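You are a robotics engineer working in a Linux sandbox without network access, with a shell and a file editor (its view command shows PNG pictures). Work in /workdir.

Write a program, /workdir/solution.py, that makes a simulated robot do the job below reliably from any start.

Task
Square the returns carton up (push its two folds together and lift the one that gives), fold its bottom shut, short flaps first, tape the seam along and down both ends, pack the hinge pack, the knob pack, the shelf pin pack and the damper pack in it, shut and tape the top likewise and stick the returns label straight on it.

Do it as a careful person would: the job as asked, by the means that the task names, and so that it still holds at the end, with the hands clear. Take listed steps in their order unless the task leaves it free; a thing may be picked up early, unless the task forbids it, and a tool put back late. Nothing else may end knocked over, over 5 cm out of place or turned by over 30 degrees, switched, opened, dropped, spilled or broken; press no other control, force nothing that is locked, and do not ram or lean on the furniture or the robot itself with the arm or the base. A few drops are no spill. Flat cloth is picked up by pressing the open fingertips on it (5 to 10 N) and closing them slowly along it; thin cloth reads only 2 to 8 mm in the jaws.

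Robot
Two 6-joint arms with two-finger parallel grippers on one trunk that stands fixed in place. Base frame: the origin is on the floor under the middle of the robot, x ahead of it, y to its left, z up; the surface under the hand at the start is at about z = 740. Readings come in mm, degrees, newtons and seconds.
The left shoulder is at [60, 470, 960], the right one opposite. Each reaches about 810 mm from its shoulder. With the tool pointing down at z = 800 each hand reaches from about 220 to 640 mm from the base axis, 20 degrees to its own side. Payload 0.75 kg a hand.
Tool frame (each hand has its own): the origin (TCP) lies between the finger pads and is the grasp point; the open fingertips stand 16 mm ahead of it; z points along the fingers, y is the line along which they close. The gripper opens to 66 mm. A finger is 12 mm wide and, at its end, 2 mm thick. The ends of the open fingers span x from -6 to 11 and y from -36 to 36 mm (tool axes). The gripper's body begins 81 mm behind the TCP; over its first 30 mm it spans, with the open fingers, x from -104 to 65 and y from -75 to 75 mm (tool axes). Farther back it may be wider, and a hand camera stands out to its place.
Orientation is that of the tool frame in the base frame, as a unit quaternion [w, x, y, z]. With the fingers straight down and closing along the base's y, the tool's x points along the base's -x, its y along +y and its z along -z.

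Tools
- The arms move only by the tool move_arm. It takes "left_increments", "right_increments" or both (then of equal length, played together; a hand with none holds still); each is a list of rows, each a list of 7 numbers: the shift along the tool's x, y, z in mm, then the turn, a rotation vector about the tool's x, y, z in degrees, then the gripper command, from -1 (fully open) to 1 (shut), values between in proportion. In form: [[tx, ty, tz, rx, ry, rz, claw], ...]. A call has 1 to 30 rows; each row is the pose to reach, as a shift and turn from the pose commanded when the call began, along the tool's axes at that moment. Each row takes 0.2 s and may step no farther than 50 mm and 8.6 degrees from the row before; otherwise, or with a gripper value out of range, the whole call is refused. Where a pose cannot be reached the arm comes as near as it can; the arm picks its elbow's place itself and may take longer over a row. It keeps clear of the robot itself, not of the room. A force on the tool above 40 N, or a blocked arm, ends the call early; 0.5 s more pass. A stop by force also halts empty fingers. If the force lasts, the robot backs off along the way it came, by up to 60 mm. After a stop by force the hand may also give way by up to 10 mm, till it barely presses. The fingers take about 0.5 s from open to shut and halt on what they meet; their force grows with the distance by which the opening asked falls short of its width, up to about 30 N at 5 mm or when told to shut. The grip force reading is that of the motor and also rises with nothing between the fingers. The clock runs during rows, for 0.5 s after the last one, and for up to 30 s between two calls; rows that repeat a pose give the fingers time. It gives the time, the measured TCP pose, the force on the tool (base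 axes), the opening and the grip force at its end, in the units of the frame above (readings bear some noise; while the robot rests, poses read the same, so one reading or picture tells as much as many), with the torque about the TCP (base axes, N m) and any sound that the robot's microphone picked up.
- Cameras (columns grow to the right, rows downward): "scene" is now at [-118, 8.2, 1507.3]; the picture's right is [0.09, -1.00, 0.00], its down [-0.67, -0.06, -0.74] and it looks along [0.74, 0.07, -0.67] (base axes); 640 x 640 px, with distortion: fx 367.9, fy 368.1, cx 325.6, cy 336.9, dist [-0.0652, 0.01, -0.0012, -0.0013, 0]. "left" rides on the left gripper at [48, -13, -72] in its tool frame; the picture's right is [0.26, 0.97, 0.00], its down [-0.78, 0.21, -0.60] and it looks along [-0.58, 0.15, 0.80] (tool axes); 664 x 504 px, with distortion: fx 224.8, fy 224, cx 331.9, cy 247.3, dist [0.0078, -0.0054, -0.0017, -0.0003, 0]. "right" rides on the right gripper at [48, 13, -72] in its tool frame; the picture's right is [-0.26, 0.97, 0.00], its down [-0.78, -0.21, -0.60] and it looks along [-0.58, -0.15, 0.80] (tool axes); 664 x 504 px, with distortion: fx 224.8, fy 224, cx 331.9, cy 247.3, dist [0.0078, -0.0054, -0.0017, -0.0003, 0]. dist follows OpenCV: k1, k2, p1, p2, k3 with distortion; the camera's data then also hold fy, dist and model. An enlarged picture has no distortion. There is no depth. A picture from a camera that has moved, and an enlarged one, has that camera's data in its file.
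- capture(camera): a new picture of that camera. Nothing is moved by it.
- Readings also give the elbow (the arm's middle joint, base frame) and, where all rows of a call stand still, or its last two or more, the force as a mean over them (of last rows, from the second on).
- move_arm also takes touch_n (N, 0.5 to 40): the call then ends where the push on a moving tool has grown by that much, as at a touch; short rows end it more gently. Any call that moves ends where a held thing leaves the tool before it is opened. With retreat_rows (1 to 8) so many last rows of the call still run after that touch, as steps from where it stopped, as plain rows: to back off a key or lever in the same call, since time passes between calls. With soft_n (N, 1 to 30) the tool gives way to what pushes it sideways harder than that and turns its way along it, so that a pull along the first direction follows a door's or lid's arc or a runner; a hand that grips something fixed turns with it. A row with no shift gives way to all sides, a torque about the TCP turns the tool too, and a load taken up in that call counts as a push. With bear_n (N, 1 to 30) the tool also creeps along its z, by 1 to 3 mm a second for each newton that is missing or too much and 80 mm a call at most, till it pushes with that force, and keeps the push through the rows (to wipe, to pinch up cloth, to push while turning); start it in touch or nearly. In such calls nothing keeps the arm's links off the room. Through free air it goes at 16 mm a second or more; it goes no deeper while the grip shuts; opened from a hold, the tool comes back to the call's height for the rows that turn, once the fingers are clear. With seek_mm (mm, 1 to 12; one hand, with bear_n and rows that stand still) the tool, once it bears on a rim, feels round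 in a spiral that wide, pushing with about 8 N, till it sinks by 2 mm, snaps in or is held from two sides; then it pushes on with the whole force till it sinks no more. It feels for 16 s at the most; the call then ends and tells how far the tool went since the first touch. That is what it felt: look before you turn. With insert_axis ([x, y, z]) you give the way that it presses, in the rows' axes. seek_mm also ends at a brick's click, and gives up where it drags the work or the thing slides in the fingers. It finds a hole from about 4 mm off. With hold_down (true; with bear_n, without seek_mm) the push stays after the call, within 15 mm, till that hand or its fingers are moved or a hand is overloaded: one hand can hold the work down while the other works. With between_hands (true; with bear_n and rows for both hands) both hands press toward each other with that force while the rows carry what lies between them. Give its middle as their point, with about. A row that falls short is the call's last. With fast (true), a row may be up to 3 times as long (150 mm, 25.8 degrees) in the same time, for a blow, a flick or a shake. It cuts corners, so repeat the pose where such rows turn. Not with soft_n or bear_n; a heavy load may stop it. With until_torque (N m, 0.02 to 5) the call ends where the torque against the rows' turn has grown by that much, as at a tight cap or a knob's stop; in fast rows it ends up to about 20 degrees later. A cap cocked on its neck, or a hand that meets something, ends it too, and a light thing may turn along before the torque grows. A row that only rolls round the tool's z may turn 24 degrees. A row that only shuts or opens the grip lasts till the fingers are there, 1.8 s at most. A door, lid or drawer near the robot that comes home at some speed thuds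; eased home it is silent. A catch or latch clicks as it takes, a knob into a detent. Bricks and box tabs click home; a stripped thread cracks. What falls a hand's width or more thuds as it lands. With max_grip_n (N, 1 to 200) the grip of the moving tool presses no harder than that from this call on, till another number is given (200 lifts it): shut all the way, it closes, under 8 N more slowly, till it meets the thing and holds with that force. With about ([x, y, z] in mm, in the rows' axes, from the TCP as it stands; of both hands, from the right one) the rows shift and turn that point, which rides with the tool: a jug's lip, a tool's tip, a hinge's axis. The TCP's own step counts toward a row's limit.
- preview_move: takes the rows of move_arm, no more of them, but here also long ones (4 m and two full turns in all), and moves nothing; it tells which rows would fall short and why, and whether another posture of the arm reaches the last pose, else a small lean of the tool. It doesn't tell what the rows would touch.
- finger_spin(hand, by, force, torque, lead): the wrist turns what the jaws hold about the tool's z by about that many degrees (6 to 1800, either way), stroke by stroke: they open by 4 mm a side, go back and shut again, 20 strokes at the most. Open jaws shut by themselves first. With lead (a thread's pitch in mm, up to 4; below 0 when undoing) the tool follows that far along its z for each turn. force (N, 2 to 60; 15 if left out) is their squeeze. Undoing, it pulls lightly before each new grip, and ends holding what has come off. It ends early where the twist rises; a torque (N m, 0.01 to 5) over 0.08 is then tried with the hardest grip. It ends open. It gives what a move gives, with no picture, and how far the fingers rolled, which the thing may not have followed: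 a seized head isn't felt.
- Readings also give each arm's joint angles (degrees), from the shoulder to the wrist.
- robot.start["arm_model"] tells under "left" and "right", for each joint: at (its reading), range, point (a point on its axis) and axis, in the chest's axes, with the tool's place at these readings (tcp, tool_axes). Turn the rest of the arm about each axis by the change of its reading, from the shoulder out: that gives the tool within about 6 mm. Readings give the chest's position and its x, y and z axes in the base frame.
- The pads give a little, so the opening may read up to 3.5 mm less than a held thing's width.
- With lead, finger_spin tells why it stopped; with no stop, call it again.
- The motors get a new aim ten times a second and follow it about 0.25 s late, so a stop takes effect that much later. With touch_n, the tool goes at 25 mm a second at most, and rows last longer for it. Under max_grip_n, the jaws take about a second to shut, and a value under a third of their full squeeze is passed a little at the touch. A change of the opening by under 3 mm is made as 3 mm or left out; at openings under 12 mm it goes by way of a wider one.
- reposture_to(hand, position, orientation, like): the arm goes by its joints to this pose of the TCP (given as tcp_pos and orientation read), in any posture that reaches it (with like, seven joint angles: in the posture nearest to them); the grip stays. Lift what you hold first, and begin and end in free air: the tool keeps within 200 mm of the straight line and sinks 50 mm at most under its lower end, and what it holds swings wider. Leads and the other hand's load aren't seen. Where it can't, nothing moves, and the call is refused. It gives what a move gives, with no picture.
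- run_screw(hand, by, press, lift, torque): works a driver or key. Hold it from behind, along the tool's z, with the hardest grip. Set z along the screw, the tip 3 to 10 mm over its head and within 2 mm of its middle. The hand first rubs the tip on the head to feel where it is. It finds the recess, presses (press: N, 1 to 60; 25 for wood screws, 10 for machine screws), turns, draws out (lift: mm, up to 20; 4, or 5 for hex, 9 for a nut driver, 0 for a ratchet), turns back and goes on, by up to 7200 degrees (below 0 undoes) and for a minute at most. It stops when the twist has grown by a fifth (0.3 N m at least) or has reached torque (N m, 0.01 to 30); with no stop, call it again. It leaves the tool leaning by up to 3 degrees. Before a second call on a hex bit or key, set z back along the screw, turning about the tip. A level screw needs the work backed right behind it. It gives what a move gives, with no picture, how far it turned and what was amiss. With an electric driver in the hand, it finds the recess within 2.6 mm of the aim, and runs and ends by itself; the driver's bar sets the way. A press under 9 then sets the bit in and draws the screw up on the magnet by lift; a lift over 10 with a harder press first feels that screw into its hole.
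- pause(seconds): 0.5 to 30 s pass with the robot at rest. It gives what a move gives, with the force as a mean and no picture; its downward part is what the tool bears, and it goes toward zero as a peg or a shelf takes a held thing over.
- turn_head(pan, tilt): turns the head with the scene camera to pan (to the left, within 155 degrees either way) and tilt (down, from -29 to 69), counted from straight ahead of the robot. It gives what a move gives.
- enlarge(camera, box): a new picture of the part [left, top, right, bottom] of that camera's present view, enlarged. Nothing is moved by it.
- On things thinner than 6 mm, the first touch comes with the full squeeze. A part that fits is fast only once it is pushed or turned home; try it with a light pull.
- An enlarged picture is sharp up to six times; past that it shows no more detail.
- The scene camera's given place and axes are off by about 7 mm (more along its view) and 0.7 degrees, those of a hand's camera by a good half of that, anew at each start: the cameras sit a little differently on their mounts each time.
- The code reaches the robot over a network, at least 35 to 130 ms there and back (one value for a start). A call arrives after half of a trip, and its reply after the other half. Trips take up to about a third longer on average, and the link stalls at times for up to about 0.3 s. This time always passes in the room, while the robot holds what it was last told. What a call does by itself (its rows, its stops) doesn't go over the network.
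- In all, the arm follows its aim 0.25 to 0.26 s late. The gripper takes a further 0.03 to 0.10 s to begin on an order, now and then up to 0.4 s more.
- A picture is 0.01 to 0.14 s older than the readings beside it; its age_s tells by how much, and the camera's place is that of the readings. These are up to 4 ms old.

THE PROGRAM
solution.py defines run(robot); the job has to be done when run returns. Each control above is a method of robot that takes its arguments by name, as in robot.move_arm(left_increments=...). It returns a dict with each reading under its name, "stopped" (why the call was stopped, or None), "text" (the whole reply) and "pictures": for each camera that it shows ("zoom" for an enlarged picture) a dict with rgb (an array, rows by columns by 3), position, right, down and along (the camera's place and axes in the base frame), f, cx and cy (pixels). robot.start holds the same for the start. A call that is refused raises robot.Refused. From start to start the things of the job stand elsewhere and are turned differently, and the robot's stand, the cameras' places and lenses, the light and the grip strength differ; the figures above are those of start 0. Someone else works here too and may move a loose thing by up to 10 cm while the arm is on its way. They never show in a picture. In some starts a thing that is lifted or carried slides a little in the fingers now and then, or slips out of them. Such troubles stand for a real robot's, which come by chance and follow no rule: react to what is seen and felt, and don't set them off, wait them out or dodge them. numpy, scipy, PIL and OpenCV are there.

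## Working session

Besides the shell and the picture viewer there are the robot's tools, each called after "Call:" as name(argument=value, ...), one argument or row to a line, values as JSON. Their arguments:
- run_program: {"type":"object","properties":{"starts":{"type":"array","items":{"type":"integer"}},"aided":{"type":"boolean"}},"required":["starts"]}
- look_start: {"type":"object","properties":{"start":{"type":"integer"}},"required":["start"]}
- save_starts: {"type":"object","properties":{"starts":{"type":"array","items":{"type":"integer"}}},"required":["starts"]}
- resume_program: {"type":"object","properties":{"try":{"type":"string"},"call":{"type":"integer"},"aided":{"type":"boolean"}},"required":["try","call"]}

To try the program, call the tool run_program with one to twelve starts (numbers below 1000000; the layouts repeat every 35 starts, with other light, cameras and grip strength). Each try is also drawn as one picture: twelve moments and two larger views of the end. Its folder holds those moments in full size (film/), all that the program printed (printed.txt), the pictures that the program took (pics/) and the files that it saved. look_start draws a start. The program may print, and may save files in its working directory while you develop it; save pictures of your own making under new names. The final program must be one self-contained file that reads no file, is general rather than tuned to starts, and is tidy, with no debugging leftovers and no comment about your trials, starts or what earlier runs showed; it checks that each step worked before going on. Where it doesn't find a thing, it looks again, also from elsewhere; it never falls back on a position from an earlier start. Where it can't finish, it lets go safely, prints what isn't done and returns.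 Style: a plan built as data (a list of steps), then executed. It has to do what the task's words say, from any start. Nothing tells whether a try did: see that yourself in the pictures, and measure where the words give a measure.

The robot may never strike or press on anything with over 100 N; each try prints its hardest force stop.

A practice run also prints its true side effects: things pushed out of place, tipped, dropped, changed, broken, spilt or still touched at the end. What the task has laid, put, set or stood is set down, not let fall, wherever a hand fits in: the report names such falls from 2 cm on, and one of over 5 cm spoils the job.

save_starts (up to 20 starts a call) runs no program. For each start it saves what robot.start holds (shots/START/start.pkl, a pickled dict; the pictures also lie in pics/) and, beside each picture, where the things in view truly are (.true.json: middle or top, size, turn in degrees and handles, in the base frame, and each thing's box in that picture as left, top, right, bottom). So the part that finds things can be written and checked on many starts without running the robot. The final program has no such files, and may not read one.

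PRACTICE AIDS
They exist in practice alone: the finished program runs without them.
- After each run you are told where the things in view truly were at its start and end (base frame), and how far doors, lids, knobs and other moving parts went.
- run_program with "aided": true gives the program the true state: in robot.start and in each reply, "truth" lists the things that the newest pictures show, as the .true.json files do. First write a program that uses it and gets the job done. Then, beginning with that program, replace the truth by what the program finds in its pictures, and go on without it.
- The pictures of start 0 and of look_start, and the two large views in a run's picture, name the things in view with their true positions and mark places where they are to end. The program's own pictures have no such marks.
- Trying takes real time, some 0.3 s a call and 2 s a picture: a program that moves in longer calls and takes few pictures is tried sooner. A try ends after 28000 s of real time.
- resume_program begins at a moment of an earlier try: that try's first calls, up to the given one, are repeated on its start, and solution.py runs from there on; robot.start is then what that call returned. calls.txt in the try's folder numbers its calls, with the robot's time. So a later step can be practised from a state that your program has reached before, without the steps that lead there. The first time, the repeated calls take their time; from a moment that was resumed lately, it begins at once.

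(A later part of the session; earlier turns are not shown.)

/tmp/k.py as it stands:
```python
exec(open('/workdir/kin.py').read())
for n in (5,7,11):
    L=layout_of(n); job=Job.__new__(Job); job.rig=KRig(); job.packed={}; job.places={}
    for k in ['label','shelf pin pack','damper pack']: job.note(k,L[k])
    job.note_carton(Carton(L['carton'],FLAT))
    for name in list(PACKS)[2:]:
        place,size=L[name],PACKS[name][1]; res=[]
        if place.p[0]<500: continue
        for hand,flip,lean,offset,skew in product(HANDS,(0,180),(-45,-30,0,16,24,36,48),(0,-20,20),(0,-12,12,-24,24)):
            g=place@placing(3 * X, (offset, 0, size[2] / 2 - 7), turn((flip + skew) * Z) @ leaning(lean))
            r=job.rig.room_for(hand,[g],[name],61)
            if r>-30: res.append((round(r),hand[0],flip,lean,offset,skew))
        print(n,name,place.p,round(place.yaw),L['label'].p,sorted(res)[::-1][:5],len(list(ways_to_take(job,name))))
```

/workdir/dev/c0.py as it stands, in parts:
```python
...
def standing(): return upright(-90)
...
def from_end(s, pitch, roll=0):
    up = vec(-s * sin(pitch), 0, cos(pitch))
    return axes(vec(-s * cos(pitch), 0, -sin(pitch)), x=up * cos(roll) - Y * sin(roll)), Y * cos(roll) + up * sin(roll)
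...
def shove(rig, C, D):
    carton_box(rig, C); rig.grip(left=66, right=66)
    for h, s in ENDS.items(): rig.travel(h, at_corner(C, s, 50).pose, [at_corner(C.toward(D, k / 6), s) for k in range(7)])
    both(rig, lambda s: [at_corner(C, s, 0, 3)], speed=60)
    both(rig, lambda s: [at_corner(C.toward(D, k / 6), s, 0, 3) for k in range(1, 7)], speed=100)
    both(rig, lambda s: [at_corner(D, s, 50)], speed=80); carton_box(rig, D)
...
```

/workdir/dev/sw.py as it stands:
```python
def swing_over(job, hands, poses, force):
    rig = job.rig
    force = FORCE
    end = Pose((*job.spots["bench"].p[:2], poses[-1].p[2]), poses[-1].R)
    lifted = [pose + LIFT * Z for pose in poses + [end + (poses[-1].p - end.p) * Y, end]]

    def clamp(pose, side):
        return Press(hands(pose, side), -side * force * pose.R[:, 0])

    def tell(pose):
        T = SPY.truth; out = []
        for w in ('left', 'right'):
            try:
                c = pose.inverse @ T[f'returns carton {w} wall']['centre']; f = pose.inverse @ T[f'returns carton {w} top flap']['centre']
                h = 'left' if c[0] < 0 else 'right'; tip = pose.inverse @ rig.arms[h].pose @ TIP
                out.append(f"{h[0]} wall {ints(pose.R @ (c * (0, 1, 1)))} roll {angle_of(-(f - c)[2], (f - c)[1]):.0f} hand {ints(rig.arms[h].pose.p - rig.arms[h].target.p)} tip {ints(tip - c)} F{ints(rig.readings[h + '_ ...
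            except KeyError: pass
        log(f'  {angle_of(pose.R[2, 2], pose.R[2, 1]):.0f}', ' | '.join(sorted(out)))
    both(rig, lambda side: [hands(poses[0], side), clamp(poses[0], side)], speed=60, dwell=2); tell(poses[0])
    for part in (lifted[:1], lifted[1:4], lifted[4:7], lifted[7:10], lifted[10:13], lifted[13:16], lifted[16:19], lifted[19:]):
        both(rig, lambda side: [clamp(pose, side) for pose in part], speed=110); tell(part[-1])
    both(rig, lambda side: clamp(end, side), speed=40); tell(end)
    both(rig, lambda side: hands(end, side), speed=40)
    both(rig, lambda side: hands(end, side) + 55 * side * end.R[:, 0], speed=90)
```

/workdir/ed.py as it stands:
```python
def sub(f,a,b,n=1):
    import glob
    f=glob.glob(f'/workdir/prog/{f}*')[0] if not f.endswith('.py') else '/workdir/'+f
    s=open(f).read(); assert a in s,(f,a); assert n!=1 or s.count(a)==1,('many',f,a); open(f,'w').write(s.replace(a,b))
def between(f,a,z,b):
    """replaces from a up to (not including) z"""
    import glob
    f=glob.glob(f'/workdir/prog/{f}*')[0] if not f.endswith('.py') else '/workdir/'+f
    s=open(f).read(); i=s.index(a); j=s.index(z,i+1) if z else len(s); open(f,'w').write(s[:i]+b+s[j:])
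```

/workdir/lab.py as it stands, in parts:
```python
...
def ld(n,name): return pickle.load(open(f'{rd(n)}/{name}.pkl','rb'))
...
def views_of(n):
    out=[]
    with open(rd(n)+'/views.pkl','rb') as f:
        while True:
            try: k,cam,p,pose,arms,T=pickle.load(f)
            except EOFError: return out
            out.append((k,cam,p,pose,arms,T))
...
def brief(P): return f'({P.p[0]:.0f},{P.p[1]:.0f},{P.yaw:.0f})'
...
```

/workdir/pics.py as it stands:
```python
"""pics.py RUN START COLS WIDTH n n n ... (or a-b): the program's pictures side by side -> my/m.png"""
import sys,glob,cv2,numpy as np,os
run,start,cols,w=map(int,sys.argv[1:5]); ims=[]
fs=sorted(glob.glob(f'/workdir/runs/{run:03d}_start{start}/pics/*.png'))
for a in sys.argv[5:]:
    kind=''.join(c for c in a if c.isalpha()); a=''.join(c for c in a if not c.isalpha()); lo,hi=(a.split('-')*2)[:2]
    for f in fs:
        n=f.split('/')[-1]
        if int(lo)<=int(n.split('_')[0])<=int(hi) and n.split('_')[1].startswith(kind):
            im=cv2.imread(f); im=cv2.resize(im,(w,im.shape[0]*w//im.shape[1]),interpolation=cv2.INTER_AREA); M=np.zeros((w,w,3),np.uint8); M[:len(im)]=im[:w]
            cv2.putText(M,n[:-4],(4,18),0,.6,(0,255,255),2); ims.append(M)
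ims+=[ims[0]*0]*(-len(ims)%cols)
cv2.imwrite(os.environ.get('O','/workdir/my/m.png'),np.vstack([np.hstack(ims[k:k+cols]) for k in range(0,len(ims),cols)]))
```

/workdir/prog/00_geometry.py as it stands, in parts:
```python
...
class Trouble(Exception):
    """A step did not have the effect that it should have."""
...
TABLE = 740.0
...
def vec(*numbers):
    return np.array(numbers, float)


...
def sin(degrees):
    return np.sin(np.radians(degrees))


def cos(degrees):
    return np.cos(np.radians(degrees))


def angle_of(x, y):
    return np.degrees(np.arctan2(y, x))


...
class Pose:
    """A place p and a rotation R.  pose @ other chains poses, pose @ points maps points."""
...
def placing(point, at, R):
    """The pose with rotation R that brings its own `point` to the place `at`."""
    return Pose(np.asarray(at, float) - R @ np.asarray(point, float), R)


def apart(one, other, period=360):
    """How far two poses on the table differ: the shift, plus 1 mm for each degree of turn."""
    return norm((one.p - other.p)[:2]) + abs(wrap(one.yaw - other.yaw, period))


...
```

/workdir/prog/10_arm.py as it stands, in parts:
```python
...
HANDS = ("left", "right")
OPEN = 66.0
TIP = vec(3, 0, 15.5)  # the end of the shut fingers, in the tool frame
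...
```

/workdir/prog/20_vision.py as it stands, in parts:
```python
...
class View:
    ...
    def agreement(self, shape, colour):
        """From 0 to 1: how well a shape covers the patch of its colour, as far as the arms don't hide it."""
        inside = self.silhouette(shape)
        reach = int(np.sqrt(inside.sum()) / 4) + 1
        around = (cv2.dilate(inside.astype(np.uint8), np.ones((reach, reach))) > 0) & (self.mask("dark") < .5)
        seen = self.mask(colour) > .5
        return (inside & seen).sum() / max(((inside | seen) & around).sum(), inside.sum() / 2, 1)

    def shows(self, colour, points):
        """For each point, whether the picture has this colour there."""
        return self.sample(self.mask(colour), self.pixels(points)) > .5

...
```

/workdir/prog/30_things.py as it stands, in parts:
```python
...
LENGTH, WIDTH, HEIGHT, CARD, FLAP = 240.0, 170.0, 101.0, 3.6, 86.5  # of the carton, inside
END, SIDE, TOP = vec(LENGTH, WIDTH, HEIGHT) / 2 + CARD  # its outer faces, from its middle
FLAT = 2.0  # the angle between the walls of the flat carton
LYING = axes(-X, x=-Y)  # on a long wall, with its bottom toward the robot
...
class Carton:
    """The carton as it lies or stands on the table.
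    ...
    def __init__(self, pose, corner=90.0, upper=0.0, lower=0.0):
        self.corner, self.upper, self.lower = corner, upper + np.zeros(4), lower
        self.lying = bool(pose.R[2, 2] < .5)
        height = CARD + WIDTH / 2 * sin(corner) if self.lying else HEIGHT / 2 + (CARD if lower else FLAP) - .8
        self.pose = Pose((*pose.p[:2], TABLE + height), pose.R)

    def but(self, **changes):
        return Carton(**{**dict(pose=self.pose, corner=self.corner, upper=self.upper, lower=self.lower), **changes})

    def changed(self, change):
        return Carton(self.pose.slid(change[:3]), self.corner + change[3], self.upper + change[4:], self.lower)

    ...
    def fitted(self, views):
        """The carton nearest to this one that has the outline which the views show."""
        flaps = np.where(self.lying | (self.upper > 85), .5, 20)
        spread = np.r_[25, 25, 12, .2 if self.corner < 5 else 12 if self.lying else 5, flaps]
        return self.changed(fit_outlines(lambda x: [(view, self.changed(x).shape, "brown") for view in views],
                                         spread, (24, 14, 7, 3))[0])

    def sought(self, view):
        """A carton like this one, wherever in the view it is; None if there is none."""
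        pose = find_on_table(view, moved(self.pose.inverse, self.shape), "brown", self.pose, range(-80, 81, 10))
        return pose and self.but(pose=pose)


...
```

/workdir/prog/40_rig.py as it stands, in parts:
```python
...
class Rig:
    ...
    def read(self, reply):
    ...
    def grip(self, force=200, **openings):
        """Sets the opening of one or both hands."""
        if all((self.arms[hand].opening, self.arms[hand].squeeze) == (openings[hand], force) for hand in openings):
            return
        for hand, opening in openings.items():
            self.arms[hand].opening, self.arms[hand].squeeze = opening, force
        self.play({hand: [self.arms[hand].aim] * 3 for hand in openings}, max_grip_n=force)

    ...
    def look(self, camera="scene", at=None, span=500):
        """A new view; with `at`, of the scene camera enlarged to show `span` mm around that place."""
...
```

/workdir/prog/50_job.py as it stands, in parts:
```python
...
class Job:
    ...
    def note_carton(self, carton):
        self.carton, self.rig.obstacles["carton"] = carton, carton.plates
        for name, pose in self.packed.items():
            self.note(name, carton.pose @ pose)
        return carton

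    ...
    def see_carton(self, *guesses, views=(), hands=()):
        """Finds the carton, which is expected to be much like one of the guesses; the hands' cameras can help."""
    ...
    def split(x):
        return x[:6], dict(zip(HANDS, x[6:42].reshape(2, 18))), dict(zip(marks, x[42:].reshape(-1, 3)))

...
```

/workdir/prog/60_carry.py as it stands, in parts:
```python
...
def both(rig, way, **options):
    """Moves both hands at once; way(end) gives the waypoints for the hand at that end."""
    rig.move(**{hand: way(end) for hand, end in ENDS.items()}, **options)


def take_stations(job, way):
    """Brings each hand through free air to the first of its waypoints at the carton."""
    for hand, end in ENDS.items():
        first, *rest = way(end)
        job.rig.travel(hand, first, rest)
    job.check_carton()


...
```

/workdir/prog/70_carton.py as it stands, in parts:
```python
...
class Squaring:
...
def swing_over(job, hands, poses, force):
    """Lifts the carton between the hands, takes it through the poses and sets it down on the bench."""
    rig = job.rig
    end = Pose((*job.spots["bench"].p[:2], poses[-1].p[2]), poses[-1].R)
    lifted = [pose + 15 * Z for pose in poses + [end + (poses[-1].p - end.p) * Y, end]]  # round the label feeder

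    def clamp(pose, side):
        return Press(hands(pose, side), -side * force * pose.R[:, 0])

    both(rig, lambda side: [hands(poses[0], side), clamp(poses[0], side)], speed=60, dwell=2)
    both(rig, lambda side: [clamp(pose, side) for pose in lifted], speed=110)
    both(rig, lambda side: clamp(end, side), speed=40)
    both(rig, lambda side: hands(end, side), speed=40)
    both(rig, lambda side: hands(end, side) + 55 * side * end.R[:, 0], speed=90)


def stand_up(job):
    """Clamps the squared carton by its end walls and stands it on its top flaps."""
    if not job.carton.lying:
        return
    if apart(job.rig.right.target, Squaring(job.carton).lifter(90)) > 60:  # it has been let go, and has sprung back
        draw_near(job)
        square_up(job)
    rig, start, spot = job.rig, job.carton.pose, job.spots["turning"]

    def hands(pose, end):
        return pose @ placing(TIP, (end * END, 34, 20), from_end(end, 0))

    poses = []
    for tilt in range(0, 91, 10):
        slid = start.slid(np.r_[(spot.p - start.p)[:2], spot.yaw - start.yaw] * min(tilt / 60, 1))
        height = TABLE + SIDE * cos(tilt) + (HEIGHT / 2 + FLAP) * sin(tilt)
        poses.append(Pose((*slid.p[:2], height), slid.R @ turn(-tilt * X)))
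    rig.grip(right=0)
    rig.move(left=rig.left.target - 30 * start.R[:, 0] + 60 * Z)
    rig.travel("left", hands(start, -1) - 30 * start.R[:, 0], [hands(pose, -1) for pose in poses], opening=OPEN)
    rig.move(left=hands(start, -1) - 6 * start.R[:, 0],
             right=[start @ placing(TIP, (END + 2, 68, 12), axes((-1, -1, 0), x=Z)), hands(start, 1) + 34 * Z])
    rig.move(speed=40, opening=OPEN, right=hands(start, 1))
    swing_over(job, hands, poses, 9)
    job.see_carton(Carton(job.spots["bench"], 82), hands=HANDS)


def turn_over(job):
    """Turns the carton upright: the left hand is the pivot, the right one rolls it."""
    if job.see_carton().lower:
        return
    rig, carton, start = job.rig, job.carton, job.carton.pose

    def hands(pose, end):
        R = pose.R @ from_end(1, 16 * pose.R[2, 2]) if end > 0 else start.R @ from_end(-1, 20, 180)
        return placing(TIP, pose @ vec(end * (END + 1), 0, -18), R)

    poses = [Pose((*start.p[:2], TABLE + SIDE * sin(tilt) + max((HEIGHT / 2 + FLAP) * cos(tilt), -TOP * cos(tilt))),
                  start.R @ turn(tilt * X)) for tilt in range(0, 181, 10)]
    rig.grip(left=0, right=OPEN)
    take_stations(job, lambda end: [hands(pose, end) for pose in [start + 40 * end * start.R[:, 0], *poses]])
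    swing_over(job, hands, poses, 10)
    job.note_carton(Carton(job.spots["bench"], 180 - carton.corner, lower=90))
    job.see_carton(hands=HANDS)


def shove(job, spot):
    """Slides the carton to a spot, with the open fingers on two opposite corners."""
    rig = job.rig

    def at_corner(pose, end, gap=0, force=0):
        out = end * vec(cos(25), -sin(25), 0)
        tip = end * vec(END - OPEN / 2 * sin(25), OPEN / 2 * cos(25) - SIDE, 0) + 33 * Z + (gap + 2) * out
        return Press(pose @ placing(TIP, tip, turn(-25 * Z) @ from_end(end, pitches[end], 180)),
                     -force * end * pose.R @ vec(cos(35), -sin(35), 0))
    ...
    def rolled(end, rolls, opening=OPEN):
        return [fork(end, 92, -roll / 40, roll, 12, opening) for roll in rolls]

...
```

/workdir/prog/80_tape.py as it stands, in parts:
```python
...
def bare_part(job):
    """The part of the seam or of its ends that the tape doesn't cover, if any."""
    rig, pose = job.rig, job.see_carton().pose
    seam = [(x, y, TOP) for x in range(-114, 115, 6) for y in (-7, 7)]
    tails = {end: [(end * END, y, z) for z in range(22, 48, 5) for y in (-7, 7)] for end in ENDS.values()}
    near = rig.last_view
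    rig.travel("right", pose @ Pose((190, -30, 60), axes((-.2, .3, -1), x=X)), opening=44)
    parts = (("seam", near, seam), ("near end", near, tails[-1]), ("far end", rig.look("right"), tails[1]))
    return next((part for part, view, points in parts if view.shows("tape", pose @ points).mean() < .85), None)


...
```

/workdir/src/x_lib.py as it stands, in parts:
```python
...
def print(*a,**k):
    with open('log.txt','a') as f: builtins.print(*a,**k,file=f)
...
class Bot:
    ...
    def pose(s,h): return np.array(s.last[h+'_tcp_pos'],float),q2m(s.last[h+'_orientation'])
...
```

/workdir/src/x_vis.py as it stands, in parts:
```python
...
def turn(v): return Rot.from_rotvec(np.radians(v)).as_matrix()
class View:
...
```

```bash
cd /workdir && ls runs/081_start271 runs/082_start271 runs/086_start271; ls runs/081_start271/pics | wc -l; cat runs/081_start271/printed.txt | head -20; ls runs/081_start271/pics | grep png | awk -F_ '$1>250 && $1<310' | tr '\n' ' '; cat dev/harness.py; cat dev/k.py
```

```text
runs/081_start271:
calls.txt
film
film.png
pics
printed.txt
solution.py

runs/082_start271:
calls.pkl
calls.txt
film
film.png
log.txt
mark_0.pkl
mark_1.pkl
mark_10.pkl
mark_11.pkl
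mark_12.pkl
mark_13.pkl
mark_14.pkl
mark_2.pkl
mark_3.pkl
mark_4.pkl
mark_5.pkl
mark_6.pkl
mark_7.pkl
mark_8.pkl
mark_9.pkl
pics
printed.txt
sees.pkl
solution.py
views.pkl

runs/086_start271:
calls.pkl
calls.txt
film
film.png
log.txt
mark_13.pkl
mark_14.pkl
pics
printed.txt
sees.pkl
solution.py
views.pkl
302
pack the hinge pack: there is no way to put the hinge pack in the carton
pack the hinge pack: the hinge pack has been moved
pack the knob pack: there is no way to put the knob pack in the carton
letting go: the left hand cannot work at [372. -34. 988.]
pack the knob pack: the left hand cannot work at [372. -34. 988.]
letting go: the left hand cannot work at [372. -34. 988.]
pack the knob pack: the left hand cannot work at [372. -34. 988.]
letting go: the left hand cannot work at [372. -34. 988.]
pack the knob pack: the left hand cannot work at [372. -34. 988.]
letting go: the left hand cannot work at [372. -34. 988.]
pack the knob pack: the left hand cannot work at [372. -34. 988.]
letting go: the left hand cannot work at [372. -34. 988.]
pack the knob pack: the left hand cannot work at [372. -34. 988.]
letting go: the left hand cannot work at [372. -34. 988.]
Not done: pack the knob pack; pack the shelf pin pack; pack the damper pack; fold the short flaps of the top in; fold the far long flap of the top over them; fold the near long flap of the top over them; press the top shut; turn the top's seam toward the tape gun; tape the top; stick the label on; take the hands away
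255_zoom.png 256_right.png 272_zoom.png 276_right.png 278_zoom.png 281_right.png 285_zoom.png 286_zoom.png 291_zoom.png 295_zoom.png 296_left.png 297_right.png 298_zoom.png 304_zoom.png 
# ======================================================= development harness
import base64, builtins, json, os, pickle, sys, time, traceback, types, zlib
from PIL import Image
np.set_printoptions(precision=1, suppress=True, linewidth=220)
_mod = types.ModuleType('sol'); sys.modules['sol'] = _mod
for _n, _c in list(globals().items()):
    if isinstance(_c, type) and _c.__module__ == Pose.__module__ and _n != 'Pose':
        _c.__module__ = 'sol'; setattr(_mod, _n, _c)
Pose.__module__ = 'sol'; _mod.Pose = Pose
Rig.__getstate__ = lambda s: {k: v for k, v in s.__dict__.items() if k != 'robot'}
View.__getstate__ = lambda s: {**{k: v for k, v in s.__dict__.items() if k in ('told', 'pose', 'lens', 'distortion', 'balance')}, 'value': np.zeros((len(s.value), 0))}
Rig.heard = ''; Rig.reserve = 10; Job.gun_home = None; Job.pile_heights = {'hinge pack': 38, 'knob pack': 36}
def log(*a):
    with open('log.txt', 'a') as f: builtins.print(*a, file=f)
class Spy:
    def __init__(s, robot, n=0):
        s.robot, s.n, s.start, s.Refused, s.t = robot, n, robot.start, robot.Refused, robot.start.get('t', 0)
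        s.truth = {t['name']: t for t in robot.start.get('truth', [])}; s.picture = None; s.keep = False; s.fresh = []
    def __getattr__(s, name):
        def call(**k):
            s.n += 1
            try: r = getattr(s.robot, name)(**k)
            except s.robot.Refused as e:
                log(f'#{s.n} REFUSED {name}: {str(e)[:200]}'); raise
            s.t = r.get('t', s.t)
            if 'truth' in r: s.truth = {**s.truth, **{t['name']: t for t in r['truth']}}; s.fresh = [t['name'] for t in r['truth']]
            extra = [l for l in r['text'].split('\n') if l.strip() and not l.startswith(('t:', 'left_', 'right_', 'chest', 'head pan', 'right joints', 'left joints', 'stops so far'))]
            if extra and name not in ('capture', 'enlarge', 'turn_head'): log(f'#{s.n} {name}:', *[e[:200] for e in extra])
            for p in (r.get('pictures') or {}).values(): s.picture = p
            with open('calls.pkl', 'ab') as f: pickle.dump((s.n, name, k, {a: b for a, b in r.items() if a != 'pictures' or s.keep}), f)
            return r
        return call
def true_carton(T):
    """pose (z toward the carton's top) and corner angle"""
    g = lambda n: T.get('returns carton' + n)
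    pts = {}
    for w, d in (('front', (0, -1)), ('back', (0, 1)), ('left', (-1, 0)), ('right', (1, 0))):
        for e, u in (('top', 1), ('bottom', -1)):
            if g(f' {w} {e} flap'): pts[(d[0] * 121.8, d[1] * 86.8, u * (50.5 if d[1] else 46.9))] = g(f' {w} {e} flap')['pivot']
        t = g('' if w == 'front' else f' {w} wall')
        if t: pts[(d[0] * 121.8, d[1] * 86.8, 0)] = t['centre']
    if len(pts) < 4: return None
    A = np.array(list(pts)) * (-1, 1, 1); B = np.array(list(pts.values()), float)
    R = Rotation.align_vectors(B - B.mean(0), A - A.mean(0))[0].as_matrix()
    return Pose(B.mean(0) - R @ A.mean(0), R)
def tr(*names):
    T = SPY.truth
    log('    T', *[f"{''.join(w[:2] if w in('back',) else w[0] for w in k.split()[2:4])}={t['now']:.0f}" for k, t in sorted(T.items(), key=lambda kv: kv[0].split()[::-1]) if 'now' in t and abs(t['now']) > 2.5 and k in SPY.fresh and 'right wall' not in k and 'back wall' not in k],
        *[f"| {k.split()[-2][:3]}{k.split()[-1][:3]} {np.array(t['centre']).astype(int)} y{t['yaw']:.0f} t{t['tilt']:.0f}" for k, t in T.items() if k in ('returns carton',) + names])
def st(note='', hands=HANDS):
    out = []
    for h in ([hands] if isinstance(hands, str) else hands):
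        a = RIG.arms[h]
        out.append(f"{h[0]} {a.pose.p.round().astype(int)} e{(a.pose.p - a.target.p)} q{np.round(a.joints - a.goal, 1)} F{np.round(RIG.readings[h + '_ft_force']).astype(int)} w{RIG.width(h)}")
    log(f'#{SPY.n} t{SPY.t:.0f} {note}:', ' ; '.join(out))
def pic(name, at=None, span=500, camera='scene'):
    if at is not None and RIG.overview is None: RIG.look()
    v = RIG.look(camera, None if at is None else np.array(at, float), span)
    Image.fromarray(v.rgb).save(name + '.png'); pickle.dump((SPY.picture, v.pose, RIG.arms, SPY.truth), open(name + '.pkl', 'wb'))
    return v
def mark(name):
    os.makedirs('marks', exist_ok=True); pickle.dump((SPY.n, JOB), open(f'mark_{name}.pkl', 'wb')); log(f'== mark {name} #{SPY.n} t{SPY.t:.0f}')
_leg = Rig.leg
def _checked_leg(arm, state, waypoint):
    way = _leg(arm, state, waypoint); c, r = arm.balls(way[:, :6], None, NOTHING)
    for name, boxes in RIG.obstacles.items():
        g = min([(box_distance(b, c) - r).min() for b in boxes], default=99)
        if g < (-7 if name == 'table' else 2) and name != 'carton' and name not in JOB.packed and not (name in LOOKS and norm((JOB.places[name] @ BULKS[name][-2 if name == 'tape gun' else 0][0]) - c[:, 0]).min() < (95 if name == 'label' else 70) and (name not in PACKS or arm.opening > 55 or arm.opening == 22)): log(f'    !! #{SPY.n + 1} {arm.name} near {name}: {g:.0f}'); os.environ.get('B') and log('ball', [np.unravel_index((box_distance(b, c) - r).argmin(), c.shape[:2])[1] for b in boxes], [(box_distance(b, c) - r).min().round() for b in boxes], arm.pose_at(way[-1, :6]).p)
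    if strain(arm, way[-1, :6]) > 10.3: log(f'    !! #{SPY.n + 1} {arm.name} strain {strain(arm, way[-1, :6]):.1f}')
    return way
Rig.leg = staticmethod(_checked_leg)
_move = Rig.move
def _checked_move(s, *a, **k):
    out = _move(s, *a, **k); (c, r), (d, e) = *[a.balls(a.goal, None, NOTHING if a.load and not a.load[0] else None) for a in (s.left, s.right)],
    g = (norm(c[0][:, None] - d[0]) - r[:, None] - e).min()
    if g < 5: log(f'    !! #{SPY.n} arms {g:.0f} apart'); os.environ.get('B') and log(np.unravel_index((norm(c[0][:, None] - d[0]) - r[:, None] - e).argmin(), (len(r), len(e))), s.left.target.p, s.right.target.p)
    return out
Rig.move = _checked_move
KNOWN = {'left': [.45, .4, -.35, -3.0, .45, -1.5, 0, -2, 1.7, .2, 0, -.45], 'right': [.4, -.35, .3, -1.9, 1.6, -1.3, 5.5, 1, -1.7, -.2, -.1, .4]}
def run(robot):
    global SPY, JOB, RIG, UNTIL
    if STATE and robot.start['t'] > 5:
        (n, JOB), UNTIL = min(((pickle.loads(zlib.decompress(base64.b64decode(a))), u) for a, u in STATE), key=lambda s: abs(s[0][1].rig.readings['t'] - robot.start['t']) + norm(np.subtract(s[0][1].rig.readings['left_tcp_pos'], robot.start['left_tcp_pos']))); SPY = Spy(robot, n); JOB.rig.robot = SPY; JOB.rig.read(robot.start)
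    else:
        SPY = Spy(robot); JOB = Job(SPY)
    RIG = JOB.rig
    try: experiment(JOB, RIG)
    except Exception:
        log(traceback.format_exc()[-1500:])
        try: pic('fail'); tr()
        except Exception: pass
def strain(arm, q):
    places, ax, links = arm.chain(q)
    t = sum(w * np.cross(ax[1], places[k] + links[k] @ p - places[1])[2] for k, p, w in LINK_WEIGHTS) / 1000
    return -t + (arm.torques(q, -arm.load[0] * Z, arm.load[1])[1] if arm.load else 0)
def carton_truth(T, near=-60):
    P = true_carton(T)
    if P is None: return None
    a = T['returns carton left wall']['now'] if 'returns carton left wall' in T else T.get('returns carton right wall', {'now': 180 - T.get('returns carton back wall', {'now': 90})['now']})['now']
    if abs(P.R[2, 2]) < .5 or P.p[2] < 780:
        b = T.get('returns carton back wall'); c = T.get('returns carton'); l = T.get('returns carton left wall')
        if c: e = turn(c['yaw'] * Z) @ X; p = np.array(c['centre']) + 85 * cos(a) * e
        elif b and l: e = unit((np.array(b['centre']) - l['centre']) * (1, 1, 0)); p = np.array(b['centre']) - 85 * cos(a) * e
        else: return None
        return Carton(Pose(p, axes(-np.cross(Z, e), x=e)), a)
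    g = lambda w, e: T.get(f'returns carton {w} {e} flap', {})
    zs = {e: np.mean([g(w, e)['pivot'][2] for w in ('front', 'back', 'left', 'right') if g(w, e)] or [P.p[2]]) for e in ('top', 'bottom')}
    end = max(zs, key=zs.get); Q = Pose(P.p, turn((wrap(P.yaw - near, 180) + near) * Z)); fl = np.zeros(4)
    mid = lambda w: np.mean([np.array(q) for q in [g(w, 'top').get('pivot'), g(w, 'bottom').get('pivot'), T.get('returns carton' + ('' if w == 'front' else f' {w} wall'), {}).get('centre')] if q is not None] or [np.full(3, np.nan)], 0)
    d, f = mid('right') - mid('left'), mid('back') - mid('front'); corner = a if end == 'bottom' else 180 - a
    if np.isfinite(d).all(): Q = Pose((mid('right') + mid('left')) / 2, turn((wrap(angle_of(*d[:2]) - near, 180) + near) * Z))
    elif np.isfinite(f).all(): Q = Pose((mid('back') + mid('front')) / 2, turn((wrap(angle_of(*f[:2]) - corner - near, 180) + near) * Z))
    for w in ('front', 'back', 'left', 'right'):
        if g(w, end): fl[int(round(angle_of(*(Q.inverse @ g(w, end)['pivot'])[:2]) / 90) + 1) % 4] = g(w, end)['now']
    out = Carton(Q, corner, fl, 0 if P.p[2] > 830 else 90); out.tilt = np.degrees(np.arccos(min(1, abs(P.R[2, 2])))); out.z = P.p[2]
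    return out
FORCE, LIFT, ATTEMPTS = 15, 32, 1
```

```bash
cd /workdir && ls runs/081_start271/pics | grep png | awk -F_ '$1>=304 && $1<420' | tr '\n' ' '; cat runs/081_start271/pics/304_zoom.json; echo; tail -12 runs/082_start271/log.txt; ls dev/k.py -l; cat runs/086_start271/log.txt | cut -c1-200
```

```text
304_zoom.png 311_zoom.png 314_zoom.png 315_zoom.png 316_zoom.png 320_left.png 322_left.png 323_left.png 324_right.png 325_zoom.png 327_left.png 335_left.png 336_zoom.png 339_left.png 347_left.png 348_zoom.png 350_left.png 358_left.png 363_zoom.png 364_zoom.png 366_left.png 367_zoom.png 368_left.png 369_zoom.png 370_left.png 371_zoom.png 372_left.png 373_zoom.png 374_left.png 375_zoom.png 379_left.png 383_zoom.png 384_zoom.png 386_left.png 387_zoom.png 388_left.png 389_zoom.png 390_left.png 391_zoom.png 392_left.png 393_zoom.png 394_left.png 395_zoom.png 399_left.png 408_left.png 409_zoom.png 411_left.png {"position": [-128.1, -13.9, 1493.1], "right": [-0.1739, -0.9848, 0.0], "down": [-0.776, 0.137, -0.6157], "along": [0.6063, -0.107, -0.788], "f": 775.4, "cx": 224.1, "cy": 341.4, "age_s": 0.03}
-11 see that there is still room #240 t520
  #244 hinge pack (446,307,-45) err(4.9,-0.4,0.0)
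  #244 knob pack (256,243,5) err(2.4,-2.1,0.6)
  #244 shelf pin pack (508,216,-90) err(6.0,-0.5,-0.0)
  #244 damper pack (368,249,9) err(4.3,-0.6,0.3)
-12 slide the carton to where it can be turned over #244 t532
  #245 carton (403,-137,-34) c88 [90,90,89,90] err(7.0,-3.1,-0.0) c88 [90,90,90,90]
  #255 carton (356,-194,-87) c91 [89,90,89,90] err(7.2,-2.9,0.3) c88 [90,90,90,90]
-13 turn it upright #255 t552
  #256 carton (356,-196,-87) c89 [89,90,89,90] err(7.4,-5.3,0.3) c88 [90,90,90,90]
  #270 carton (400,-33,-89) c92 [-5,-0,1,-0] err(4.4,-2.0,0.3) c92 [0,0,0,0]
END #270 t584
-rw-r--r-- 1 agent agent 34 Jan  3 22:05 dev/k.py
-13 turn it upright #255 t553
  #256 carton (356,-196,-87) c89 [89,90,89,90] err(7.4,-5.2,0.3) c88 [90,90,90,90]
  0 l wall -16,-1,-1 roll 0 hand -1,2,-4 tip -2,15,-21 F-5,24,3 | r wall -7,-0,0 roll 0 hand 1,-1,1 tip 6,8,-17 F2,-19,-4
  0 l wall -16,-1,-11 roll 0 hand 0,1,-5 tip -2,16,-12 F1,17,-6 | r wall -6,-0,0 roll -0 hand 1,-1,1 tip 6,7,-17 F4,-19,-5
  30 l wall -10,-1,-17 roll -0 hand 2,3,-5 tip -2,16,-14 F0,19,-5 | r wall -8,-0,-3 roll -1 hand 0,0,1 tip 6,9,-19 F3,-18,-1
  60 l wall -6,-0,-18 roll -1 hand 2,2,-2 tip -2,18,-17 F-5,23,2 | r wall -9,-0,-8 roll -1 hand -0,0,-1 tip 6,10,-22 F-2,-18,2
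  90 l wall -7,-0,-20 roll -1 hand 1,1,0 tip -2,20,-26 F-4,20,3 | r wall -8,-0,-12 roll -1 hand -1,-0,-2 tip 5,10,-25 F-3,-16,2
  120 l wall -4,-0,-23 roll -1 hand 0,0,-0 tip -3,17,-33 F3,12,-5 | r wall -3,-0,-12 roll -1 hand 1,-2,0 tip 4,8,-28 F1,-16,-4
  150 l wall 7,0,-20 roll -0 hand 2,1,1 tip -4,15,-34 F-1,15,1 | r wall 1,0,-10 roll -0 hand 1,-2,1 tip 5,5,-28 F5,-18,-5
  180 l wall 14,1,-14 roll -1 hand 8,4,-0 tip -4,6,-32 F0,18,2 | r wall 3,0,-9 roll -1 hand 1,1,0 tip 6,2,-27 F2,-18,0
  180 l wall 14,1,-15 roll -1 hand 0,-1,0 tip -3,14,-34 F3,14,-5 | r wall 3,0,-10 roll -1 hand 2,-5,-1 tip 6,2,-27 F-2,-20,2
  180 l wall 15,1,-2 roll 0 hand -2,1,-1 tip -3,16,-19 F-5,20,4 | r wall 5,0,-2 roll 0 hand 2,-2,7 tip 6,2,-27 F-6,-24,13
  #276 carton (399,-33,-89) c92 [-5,-0,0,-0] err(4.3,-2.4,0.5) c92 [0,0,0,0]
END #276 t590
```

```bash
cd /workdir && python3 pics.py 81 271 4 330 311-325
```

```text
(no output)
```

View /workdir/my/m.png

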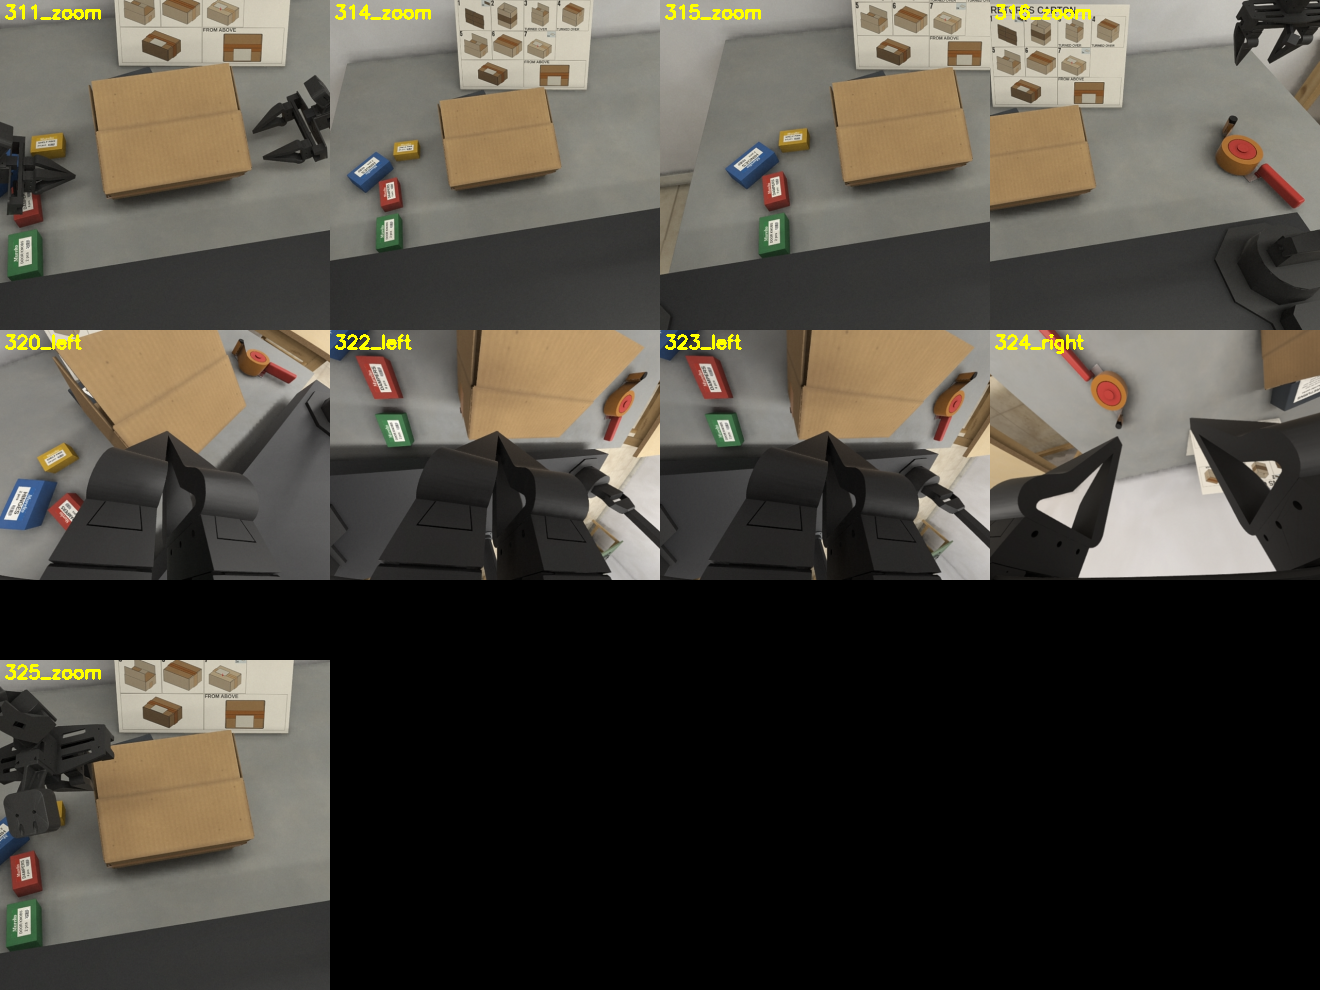

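```bash
cd /workdir && cp -r prog old/prog_087 && cat > /tmp/e1.py <<'EOF'
import sys; sys.path.insert(0,'/workdir')
from ed import *
sub('30','''        self.lying = bool(pose.R[2, 2] < .5)
        height = CARD + WIDTH / 2 * sin(corner) if self.lying else HEIGHT / 2 + (CARD if lower else FLAP) - .8
        self.pose = Pose((*pose.p[:2], TABLE + height), pose.R)
''','''        self.tilt = abs(angle_of(pose.R[2, 2], pose.R[2, 1]))
        self.lying = bool(self.tilt > 60 and self.upper.max() < 45)  # as it does before it is first stood up
        below = HEIGHT / 2 + (CARD if lower or self.tilt > 90 else FLAP) - .8
        height = (CARD + WIDTH / 2 * sin(corner)) * sin(self.tilt) + below * abs(cos(self.tilt))
        self.pose = Pose((*pose.p[:2], TABLE + height), pose.R)
''')
sub('30','''    def changed(self, change):
''','''    def rolled(self, tilt):
        """Rolled so far from standing, about its long axis."""
        return self.but(pose=Pose(self.pose.p, turn(self.pose.yaw * Z) @ turn(tilt * X)))

    def changed(self, change):
''')
EOF
python3 /tmp/e1.py && cat > /tmp/t1.py <<'EOF'
exec(open('/workdir/lab.py').read())
def pv(run,start,name,bal=None):
    d=f'/workdir/runs/{run:03d}_start{start}/pics/'+name
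    p=json.load(open(d+'.json')); p['rgb']=np.array(Image.open(d+'.png').convert('RGB')); return View(p,bal)
f=sorted(_g.glob('/workdir/runs/081_start271/pics/*scene.png'))[-1].split('/')[-1][:-4]
bal=pv(81,271,f).balance
bench=Pose((385,-32,0),turn(-90*Z))
ims=[]
for n in ('311_zoom','314_zoom'):
    v=pv(81,271,n,bal)
    taped=Carton(bench,88,90)
    for name,g in [('upright',Carton(bench,92,lower=90))]+[(t,taped.rolled(t)) for t in (0,90,105,115,125,135,145,155,165)]:
        t0=time.time(); c=g.fitted([v]); s=v.agreement(c.shape,'brown'); e=g.sought(v); e=e and e.fitted([v])
        print(n,name,brief(c.pose),f'{s:.3f}',e and (brief(e.pose),round(v.agreement(e.shape,'brown'),3)),f'{time.time()-t0:.1f}s')
EOF
python3 /tmp/t1.py
```

```text
311_zoom upright (389,-33,-89) 0.828 ('(490,-51,-54)', np.float64(0.733)) 0.4s
311_zoom 0 (421,-51,-89) 0.896 ('(420,-37,-89)', np.float64(0.897)) 0.4s
311_zoom 90 (381,-32,-86) 0.873 ('(380,-35,-84)', np.float64(0.877)) 0.4s
311_zoom 105 (361,-37,-87) 0.926 ('(397,-36,-87)', np.float64(0.82)) 0.4s
311_zoom 115 (361,-37,-89) 0.968 ('(451,-38,176)', np.float64(0.727)) 0.4s
311_zoom 125 (371,-45,-89) 0.927 ('(405,-3,-175)', np.float64(0.797)) 0.4s
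311_zoom 135 (393,-49,-89) 0.905 ('(406,-7,-176)', np.float64(0.796)) 0.4s
311_zoom 145 (392,-38,-89) 0.948 ('(407,-8,-176)', np.float64(0.773)) 0.4s
311_zoom 155 (387,-38,-89) 0.908 ('(387,-50,-89)', np.float64(0.906)) 0.4s
311_zoom 165 (391,-39,-89) 0.878 ('(410,-45,-77)', np.float64(0.862)) 0.4s
314_zoom upright (393,-31,-89) 0.834 ('(461,-49,-54)', np.float64(0.782)) 0.4s
314_zoom 0 (421,-50,-89) 0.898 ('(420,-37,-89)', np.float64(0.897)) 0.4s
314_zoom 90 (382,-32,-86) 0.877 ('(441,-67,-56)', np.float64(0.747)) 0.4s
314_zoom 105 (362,-38,-88) 0.933 ('(364,-35,-89)', np.float64(0.939)) 0.4s
314_zoom 115 (361,-37,-89) 0.971 ('(405,-96,-4)', np.float64(0.74)) 0.4s
314_zoom 125 (372,-42,-89) 0.928 ('(415,-92,-4)', np.float64(0.771)) 0.4s
314_zoom 135 (393,-46,-90) 0.904 ('(426,-90,-4)', np.float64(0.792)) 0.4s
314_zoom 145 (393,-38,-90) 0.947 ('(415,-61,4)', np.float64(0.77)) 0.4s
314_zoom 155 (387,-38,-89) 0.908 ('(430,-76,-19)', np.float64(0.742)) 0.4s
314_zoom 165 (392,-39,-89) 0.879 ('(435,-53,-51)', np.float64(0.775)) 0.4s
```

```bash
cd /workdir && cat > /tmp/e2.py <<'EOF'
import sys; sys.path.insert(0,'/workdir')
from ed import *
sub('70','lifted = [pose + 15 * Z for','lifted = [pose + 32 * Z for')
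between('70','def turn_over(job):','def shove(job, spot):','''def see_taped_carton(job):
    """Finds which way up the carton is, once its bottom is taped: the outline alone does not tell top from bottom."""
    taped, view = job.carton.but(upper=90).rolled(0), job.rig.look(at=job.carton.pose.p, span=640)
    if view.shows("tape", taped.fitted([view]).pose @ SEAM).mean() > .5:
        return job.see_carton(taped, views=[view])
    upright = Carton(taped.pose, 180 - taped.corner, lower=90)
    return job.see_carton(upright, *map(taped.rolled, (90, 103, 115, 125)), views=[view], hands=HANDS)


def turn_over(job):
    """Turns the carton upright: the left hand is the pivot, the right one rolls it."""
    if see_taped_carton(job).lower:
        return
    if job.carton.tilt < 45 and apart(job.carton.pose, job.spots["turning"]) > 40:
        shove(job, "turning")
    rig, carton, level = job.rig, job.carton, job.carton.rolled(0).pose.R

    def hands(pose, end):
        R = pose.R @ from_end(1, 16 * pose.R[2, 2]) if end > 0 else level @ from_end(-1, 20, 180)
        return placing(TIP, pose @ vec(end * (END + 1), 0, -18), R)

    poses = [carton.rolled(tilt).pose for tilt in np.linspace(carton.tilt, 180, 19)]
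    rig.grip(left=0, right=OPEN)
    take_stations(job, lambda end: [hands(pose, end) for pose in [poses[0] + 40 * end * level[:, 0], *poses]])
    swing_over(job, hands, poses, 15)
    if not see_taped_carton(job).lower:
        raise Trouble("the carton has not rolled all the way over")


''')
sub('70','''    both(rig, lambda side: hands(end, side), speed=40)
''','''    both(rig, lambda side: hands(end, side), speed=40)
    job.note_carton(job.carton.but(pose=end))
''')
sub('70','''    job.see_carton(Carton(job.spots["bench"], 82), hands=HANDS)
''','''    standing = Carton(job.spots["bench"], 82)
    if job.see_carton(standing, standing.rolled(90), hands=HANDS).lying:
        raise Trouble("the carton does not stand")
''')
sub('30','''FLAT = 2.0  #''','''SEAM = [(x, y, TOP) for x in range(-114, 115, 6) for y in (-7, 7)]  # points that the tape covers
FLAT = 2.0  #''')
sub('80','''    seam = [(x, y, TOP) for x in range(-114, 115, 6) for y in (-7, 7)]
''','')
sub('80','("seam", near, seam)','("seam", near, SEAM)')
EOF
python3 /tmp/e2.py; ls runs | grep -E '^08[01]' | tr '\n' ' '; for d in runs/080_* runs/081_*; do echo -n "$(ls $d/pics 2>/dev/null | wc -l) "; done; echo; ls runs/080_start235; sed -n 120,150p runs/081_start271/calls.txt | cut -c1-150
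cat > /tmp/t2.py <<'EOF'
exec(open('/workdir/lab.py').read())
c=Carton(Pose((400,0,0),turn(-90*Z)),82).rolled(90); print(c.pose.R.round(2),LYING.round(2),c.lying,c.tilt,c.pose.p)
EOF
python3 /tmp/t2.py
```

```text
080_start215 080_start219 080_start223 080_start225 080_start226 080_start227 080_start228 080_start230 080_start231 080_start234 080_start235 080_start237 081_start245 081_start246 081_start248 081_start250 081_start253 081_start255 081_start256 081_start257 081_start259 081_start263 081_start267 081_start271 324 278 278 310 280 282 300 286 296 284 280 282 304 288 314 200 308 310 322 306 278 314 316 302 
calls.pkl
calls.txt
film
film.png
log.txt
mark_0.pkl
mark_1.pkl
mark_10.pkl
mark_11.pkl
mark_12.pkl
mark_13.pkl
mark_14.pkl
mark_15.pkl
mark_16.pkl
mark_17.pkl
mark_18.pkl
mark_19.pkl
mark_2.pkl
mark_20.pkl
mark_21.pkl
mark_22.pkl
mark_23.pkl
mark_24.pkl
mark_25.pkl
mark_3.pkl
mark_4.pkl
mark_5.pkl
mark_6.pkl
mark_7.pkl
mark_8.pkl
mark_9.pkl
pics
printed.txt
sees.pkl
solution.py
views.pkl
120 248.8 s capture
121 250.3 s move_arm
122 251.7 s move_arm
123 253.2 s move_arm
124 253.3 s enlarge
125 255.0 s move_arm
126 257.0 s move_arm
127 261.0 s move_arm
128 264.2 s move_arm
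129 270.8 s pause
130 272.9 s move_arm
131 276.3 s move_arm
132 276.3 s enlarge
133 276.6 s capture
134 276.7 s capture
135 280.0 s move_arm
136 283.6 s move_arm
137 283.6 s enlarge
138 285.4 s move_arm
139 287.4 s move_arm
140 291.3 s move_arm
141 294.6 s move_arm
142 301.1 s pause
143 303.3 s move_arm
144 306.6 s move_arm
145 306.8 s enlarge
146 307.1 s capture
147 307.1 s capture
148 309.1 s move_arm
149 314.2 s move_arm
150 319.4 s move_arm
[[ 0.  0. -1.]
 [-1.  0. -0.]
 [ 0.  1.  0.]] [[ 0. -0. -1.]
 [-1.  0. -0.]
 [ 0.  1. -0.]] True 90.0 [400.    0.  827.8]
```

```bash
cd /workdir && cat > /tmp/t3.py <<'EOF'
exec(open('/workdir/lab.py').read())
for d in sorted(_g.glob('/workdir/runs/080_*')+_g.glob('/workdir/runs/082_*')):
    run=(int(d.split('/')[-1][:3]),int(d.split('start')[1]))
    try: V=views_of(run); marks={k:ld(run,f'mark_{k}') for k in (5,13,14)}
    except Exception as e: print(run,e); continue
    def mk(t):
        k,cam,p,pose,arms,T=t; v=View({**p,'rgb':cv2.imdecode(p['rgb'],1)},p['balance']); v.pose=pose; return v
    last=lambda n: mk([t for t in V if t[0]<=n and t[1]=='scene'][-1]); nxt=lambda n: mk([t for t in V if t[0]>n and t[1]=='scene'][0])
    sc=lambda g,v: v.agreement(g.fitted([v]).shape,'brown')
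    n,job=marks[5]; v=last(n); s=Carton(job.spots['bench'],82)
    out=f'{run} stand {sc(s,v):.2f} lying {sc(s.rolled(90),v):.2f} |'
    n,job=marks[13]; c=job.carton; c=Carton(c.pose,c.corner,90); v=nxt(n)
    out+=f' tape before {v.shows("tape",c.fitted([v]).pose@SEAM).mean():.2f}'
    n,_=marks[14]; v=last(n); c=c.but(pose=job.spots['bench'])
    out+=f' after {v.shows("tape",c.fitted([v]).pose@SEAM).mean():.2f} upright {sc(Carton(c.pose,180-c.corner,lower=90),v):.2f} tilted '+' '.join(f'{sc(c.rolled(t),v):.2f}' for t in (90,103,115,125))
    print(out)
EOF
python3 /tmp/t3.py
```

```text
(80, 215) stand 0.98 lying 0.65 | tape before 0.00 after 0.00 upright 0.99 tilted 0.97 0.94 0.77 0.83
(80, 219) stand 0.98 lying 0.70 | tape before 0.00 after 0.00 upright 0.99 tilted 0.98 0.80 0.74 0.77
(80, 223) stand 0.96 lying 0.75 | tape before 0.00 after 0.00 upright 0.98 tilted 0.96 0.78 0.73 0.66
(80, 225) stand 0.97 lying 0.77 | tape before 0.00 after 0.00 upright 0.99 tilted 0.98 0.80 0.74 0.70
(80, 226) stand 0.98 lying 0.74 | tape before 0.00 after 0.00 upright 0.97 tilted 0.95 0.84 0.78 0.78
(80, 227) stand 0.96 lying 0.74 | tape before 0.00 after 0.00 upright 0.98 tilted 0.97 0.92 0.78 0.78
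(80, 228) stand 0.96 lying 0.75 | tape before 0.00 after 0.00 upright 0.99 tilted 0.97 0.81 0.74 0.71
(80, 230) stand 0.97 lying 0.64 | tape before 0.00 after 0.00 upright 0.98 tilted 0.97 0.83 0.74 0.74
(80, 231) stand 0.97 lying 0.64 | tape before 0.00 after 0.00 upright 0.99 tilted 0.97 0.85 0.74 0.75
(80, 234) stand 0.96 lying 0.76 | tape before 0.00 after 0.00 upright 0.99 tilted 0.98 0.89 0.77 0.73
(80, 235) stand 0.98 lying 0.72 | tape before 0.00 after 0.00 upright 0.99 tilted 0.97 0.85 0.73 0.72
(80, 237) stand 0.97 lying 0.73 | tape before 0.00 after 0.00 upright 0.99 tilted 0.97 0.93 0.78 0.76
(82, 250) [Errno 2] No such file or directory: '/workdir/runs/082_start250/mark_5.pkl'
(82, 271) stand 0.96 lying 0.72 | tape before 1.00 after 0.00 upright 0.99 tilted 0.97 0.87 0.76 0.82
```

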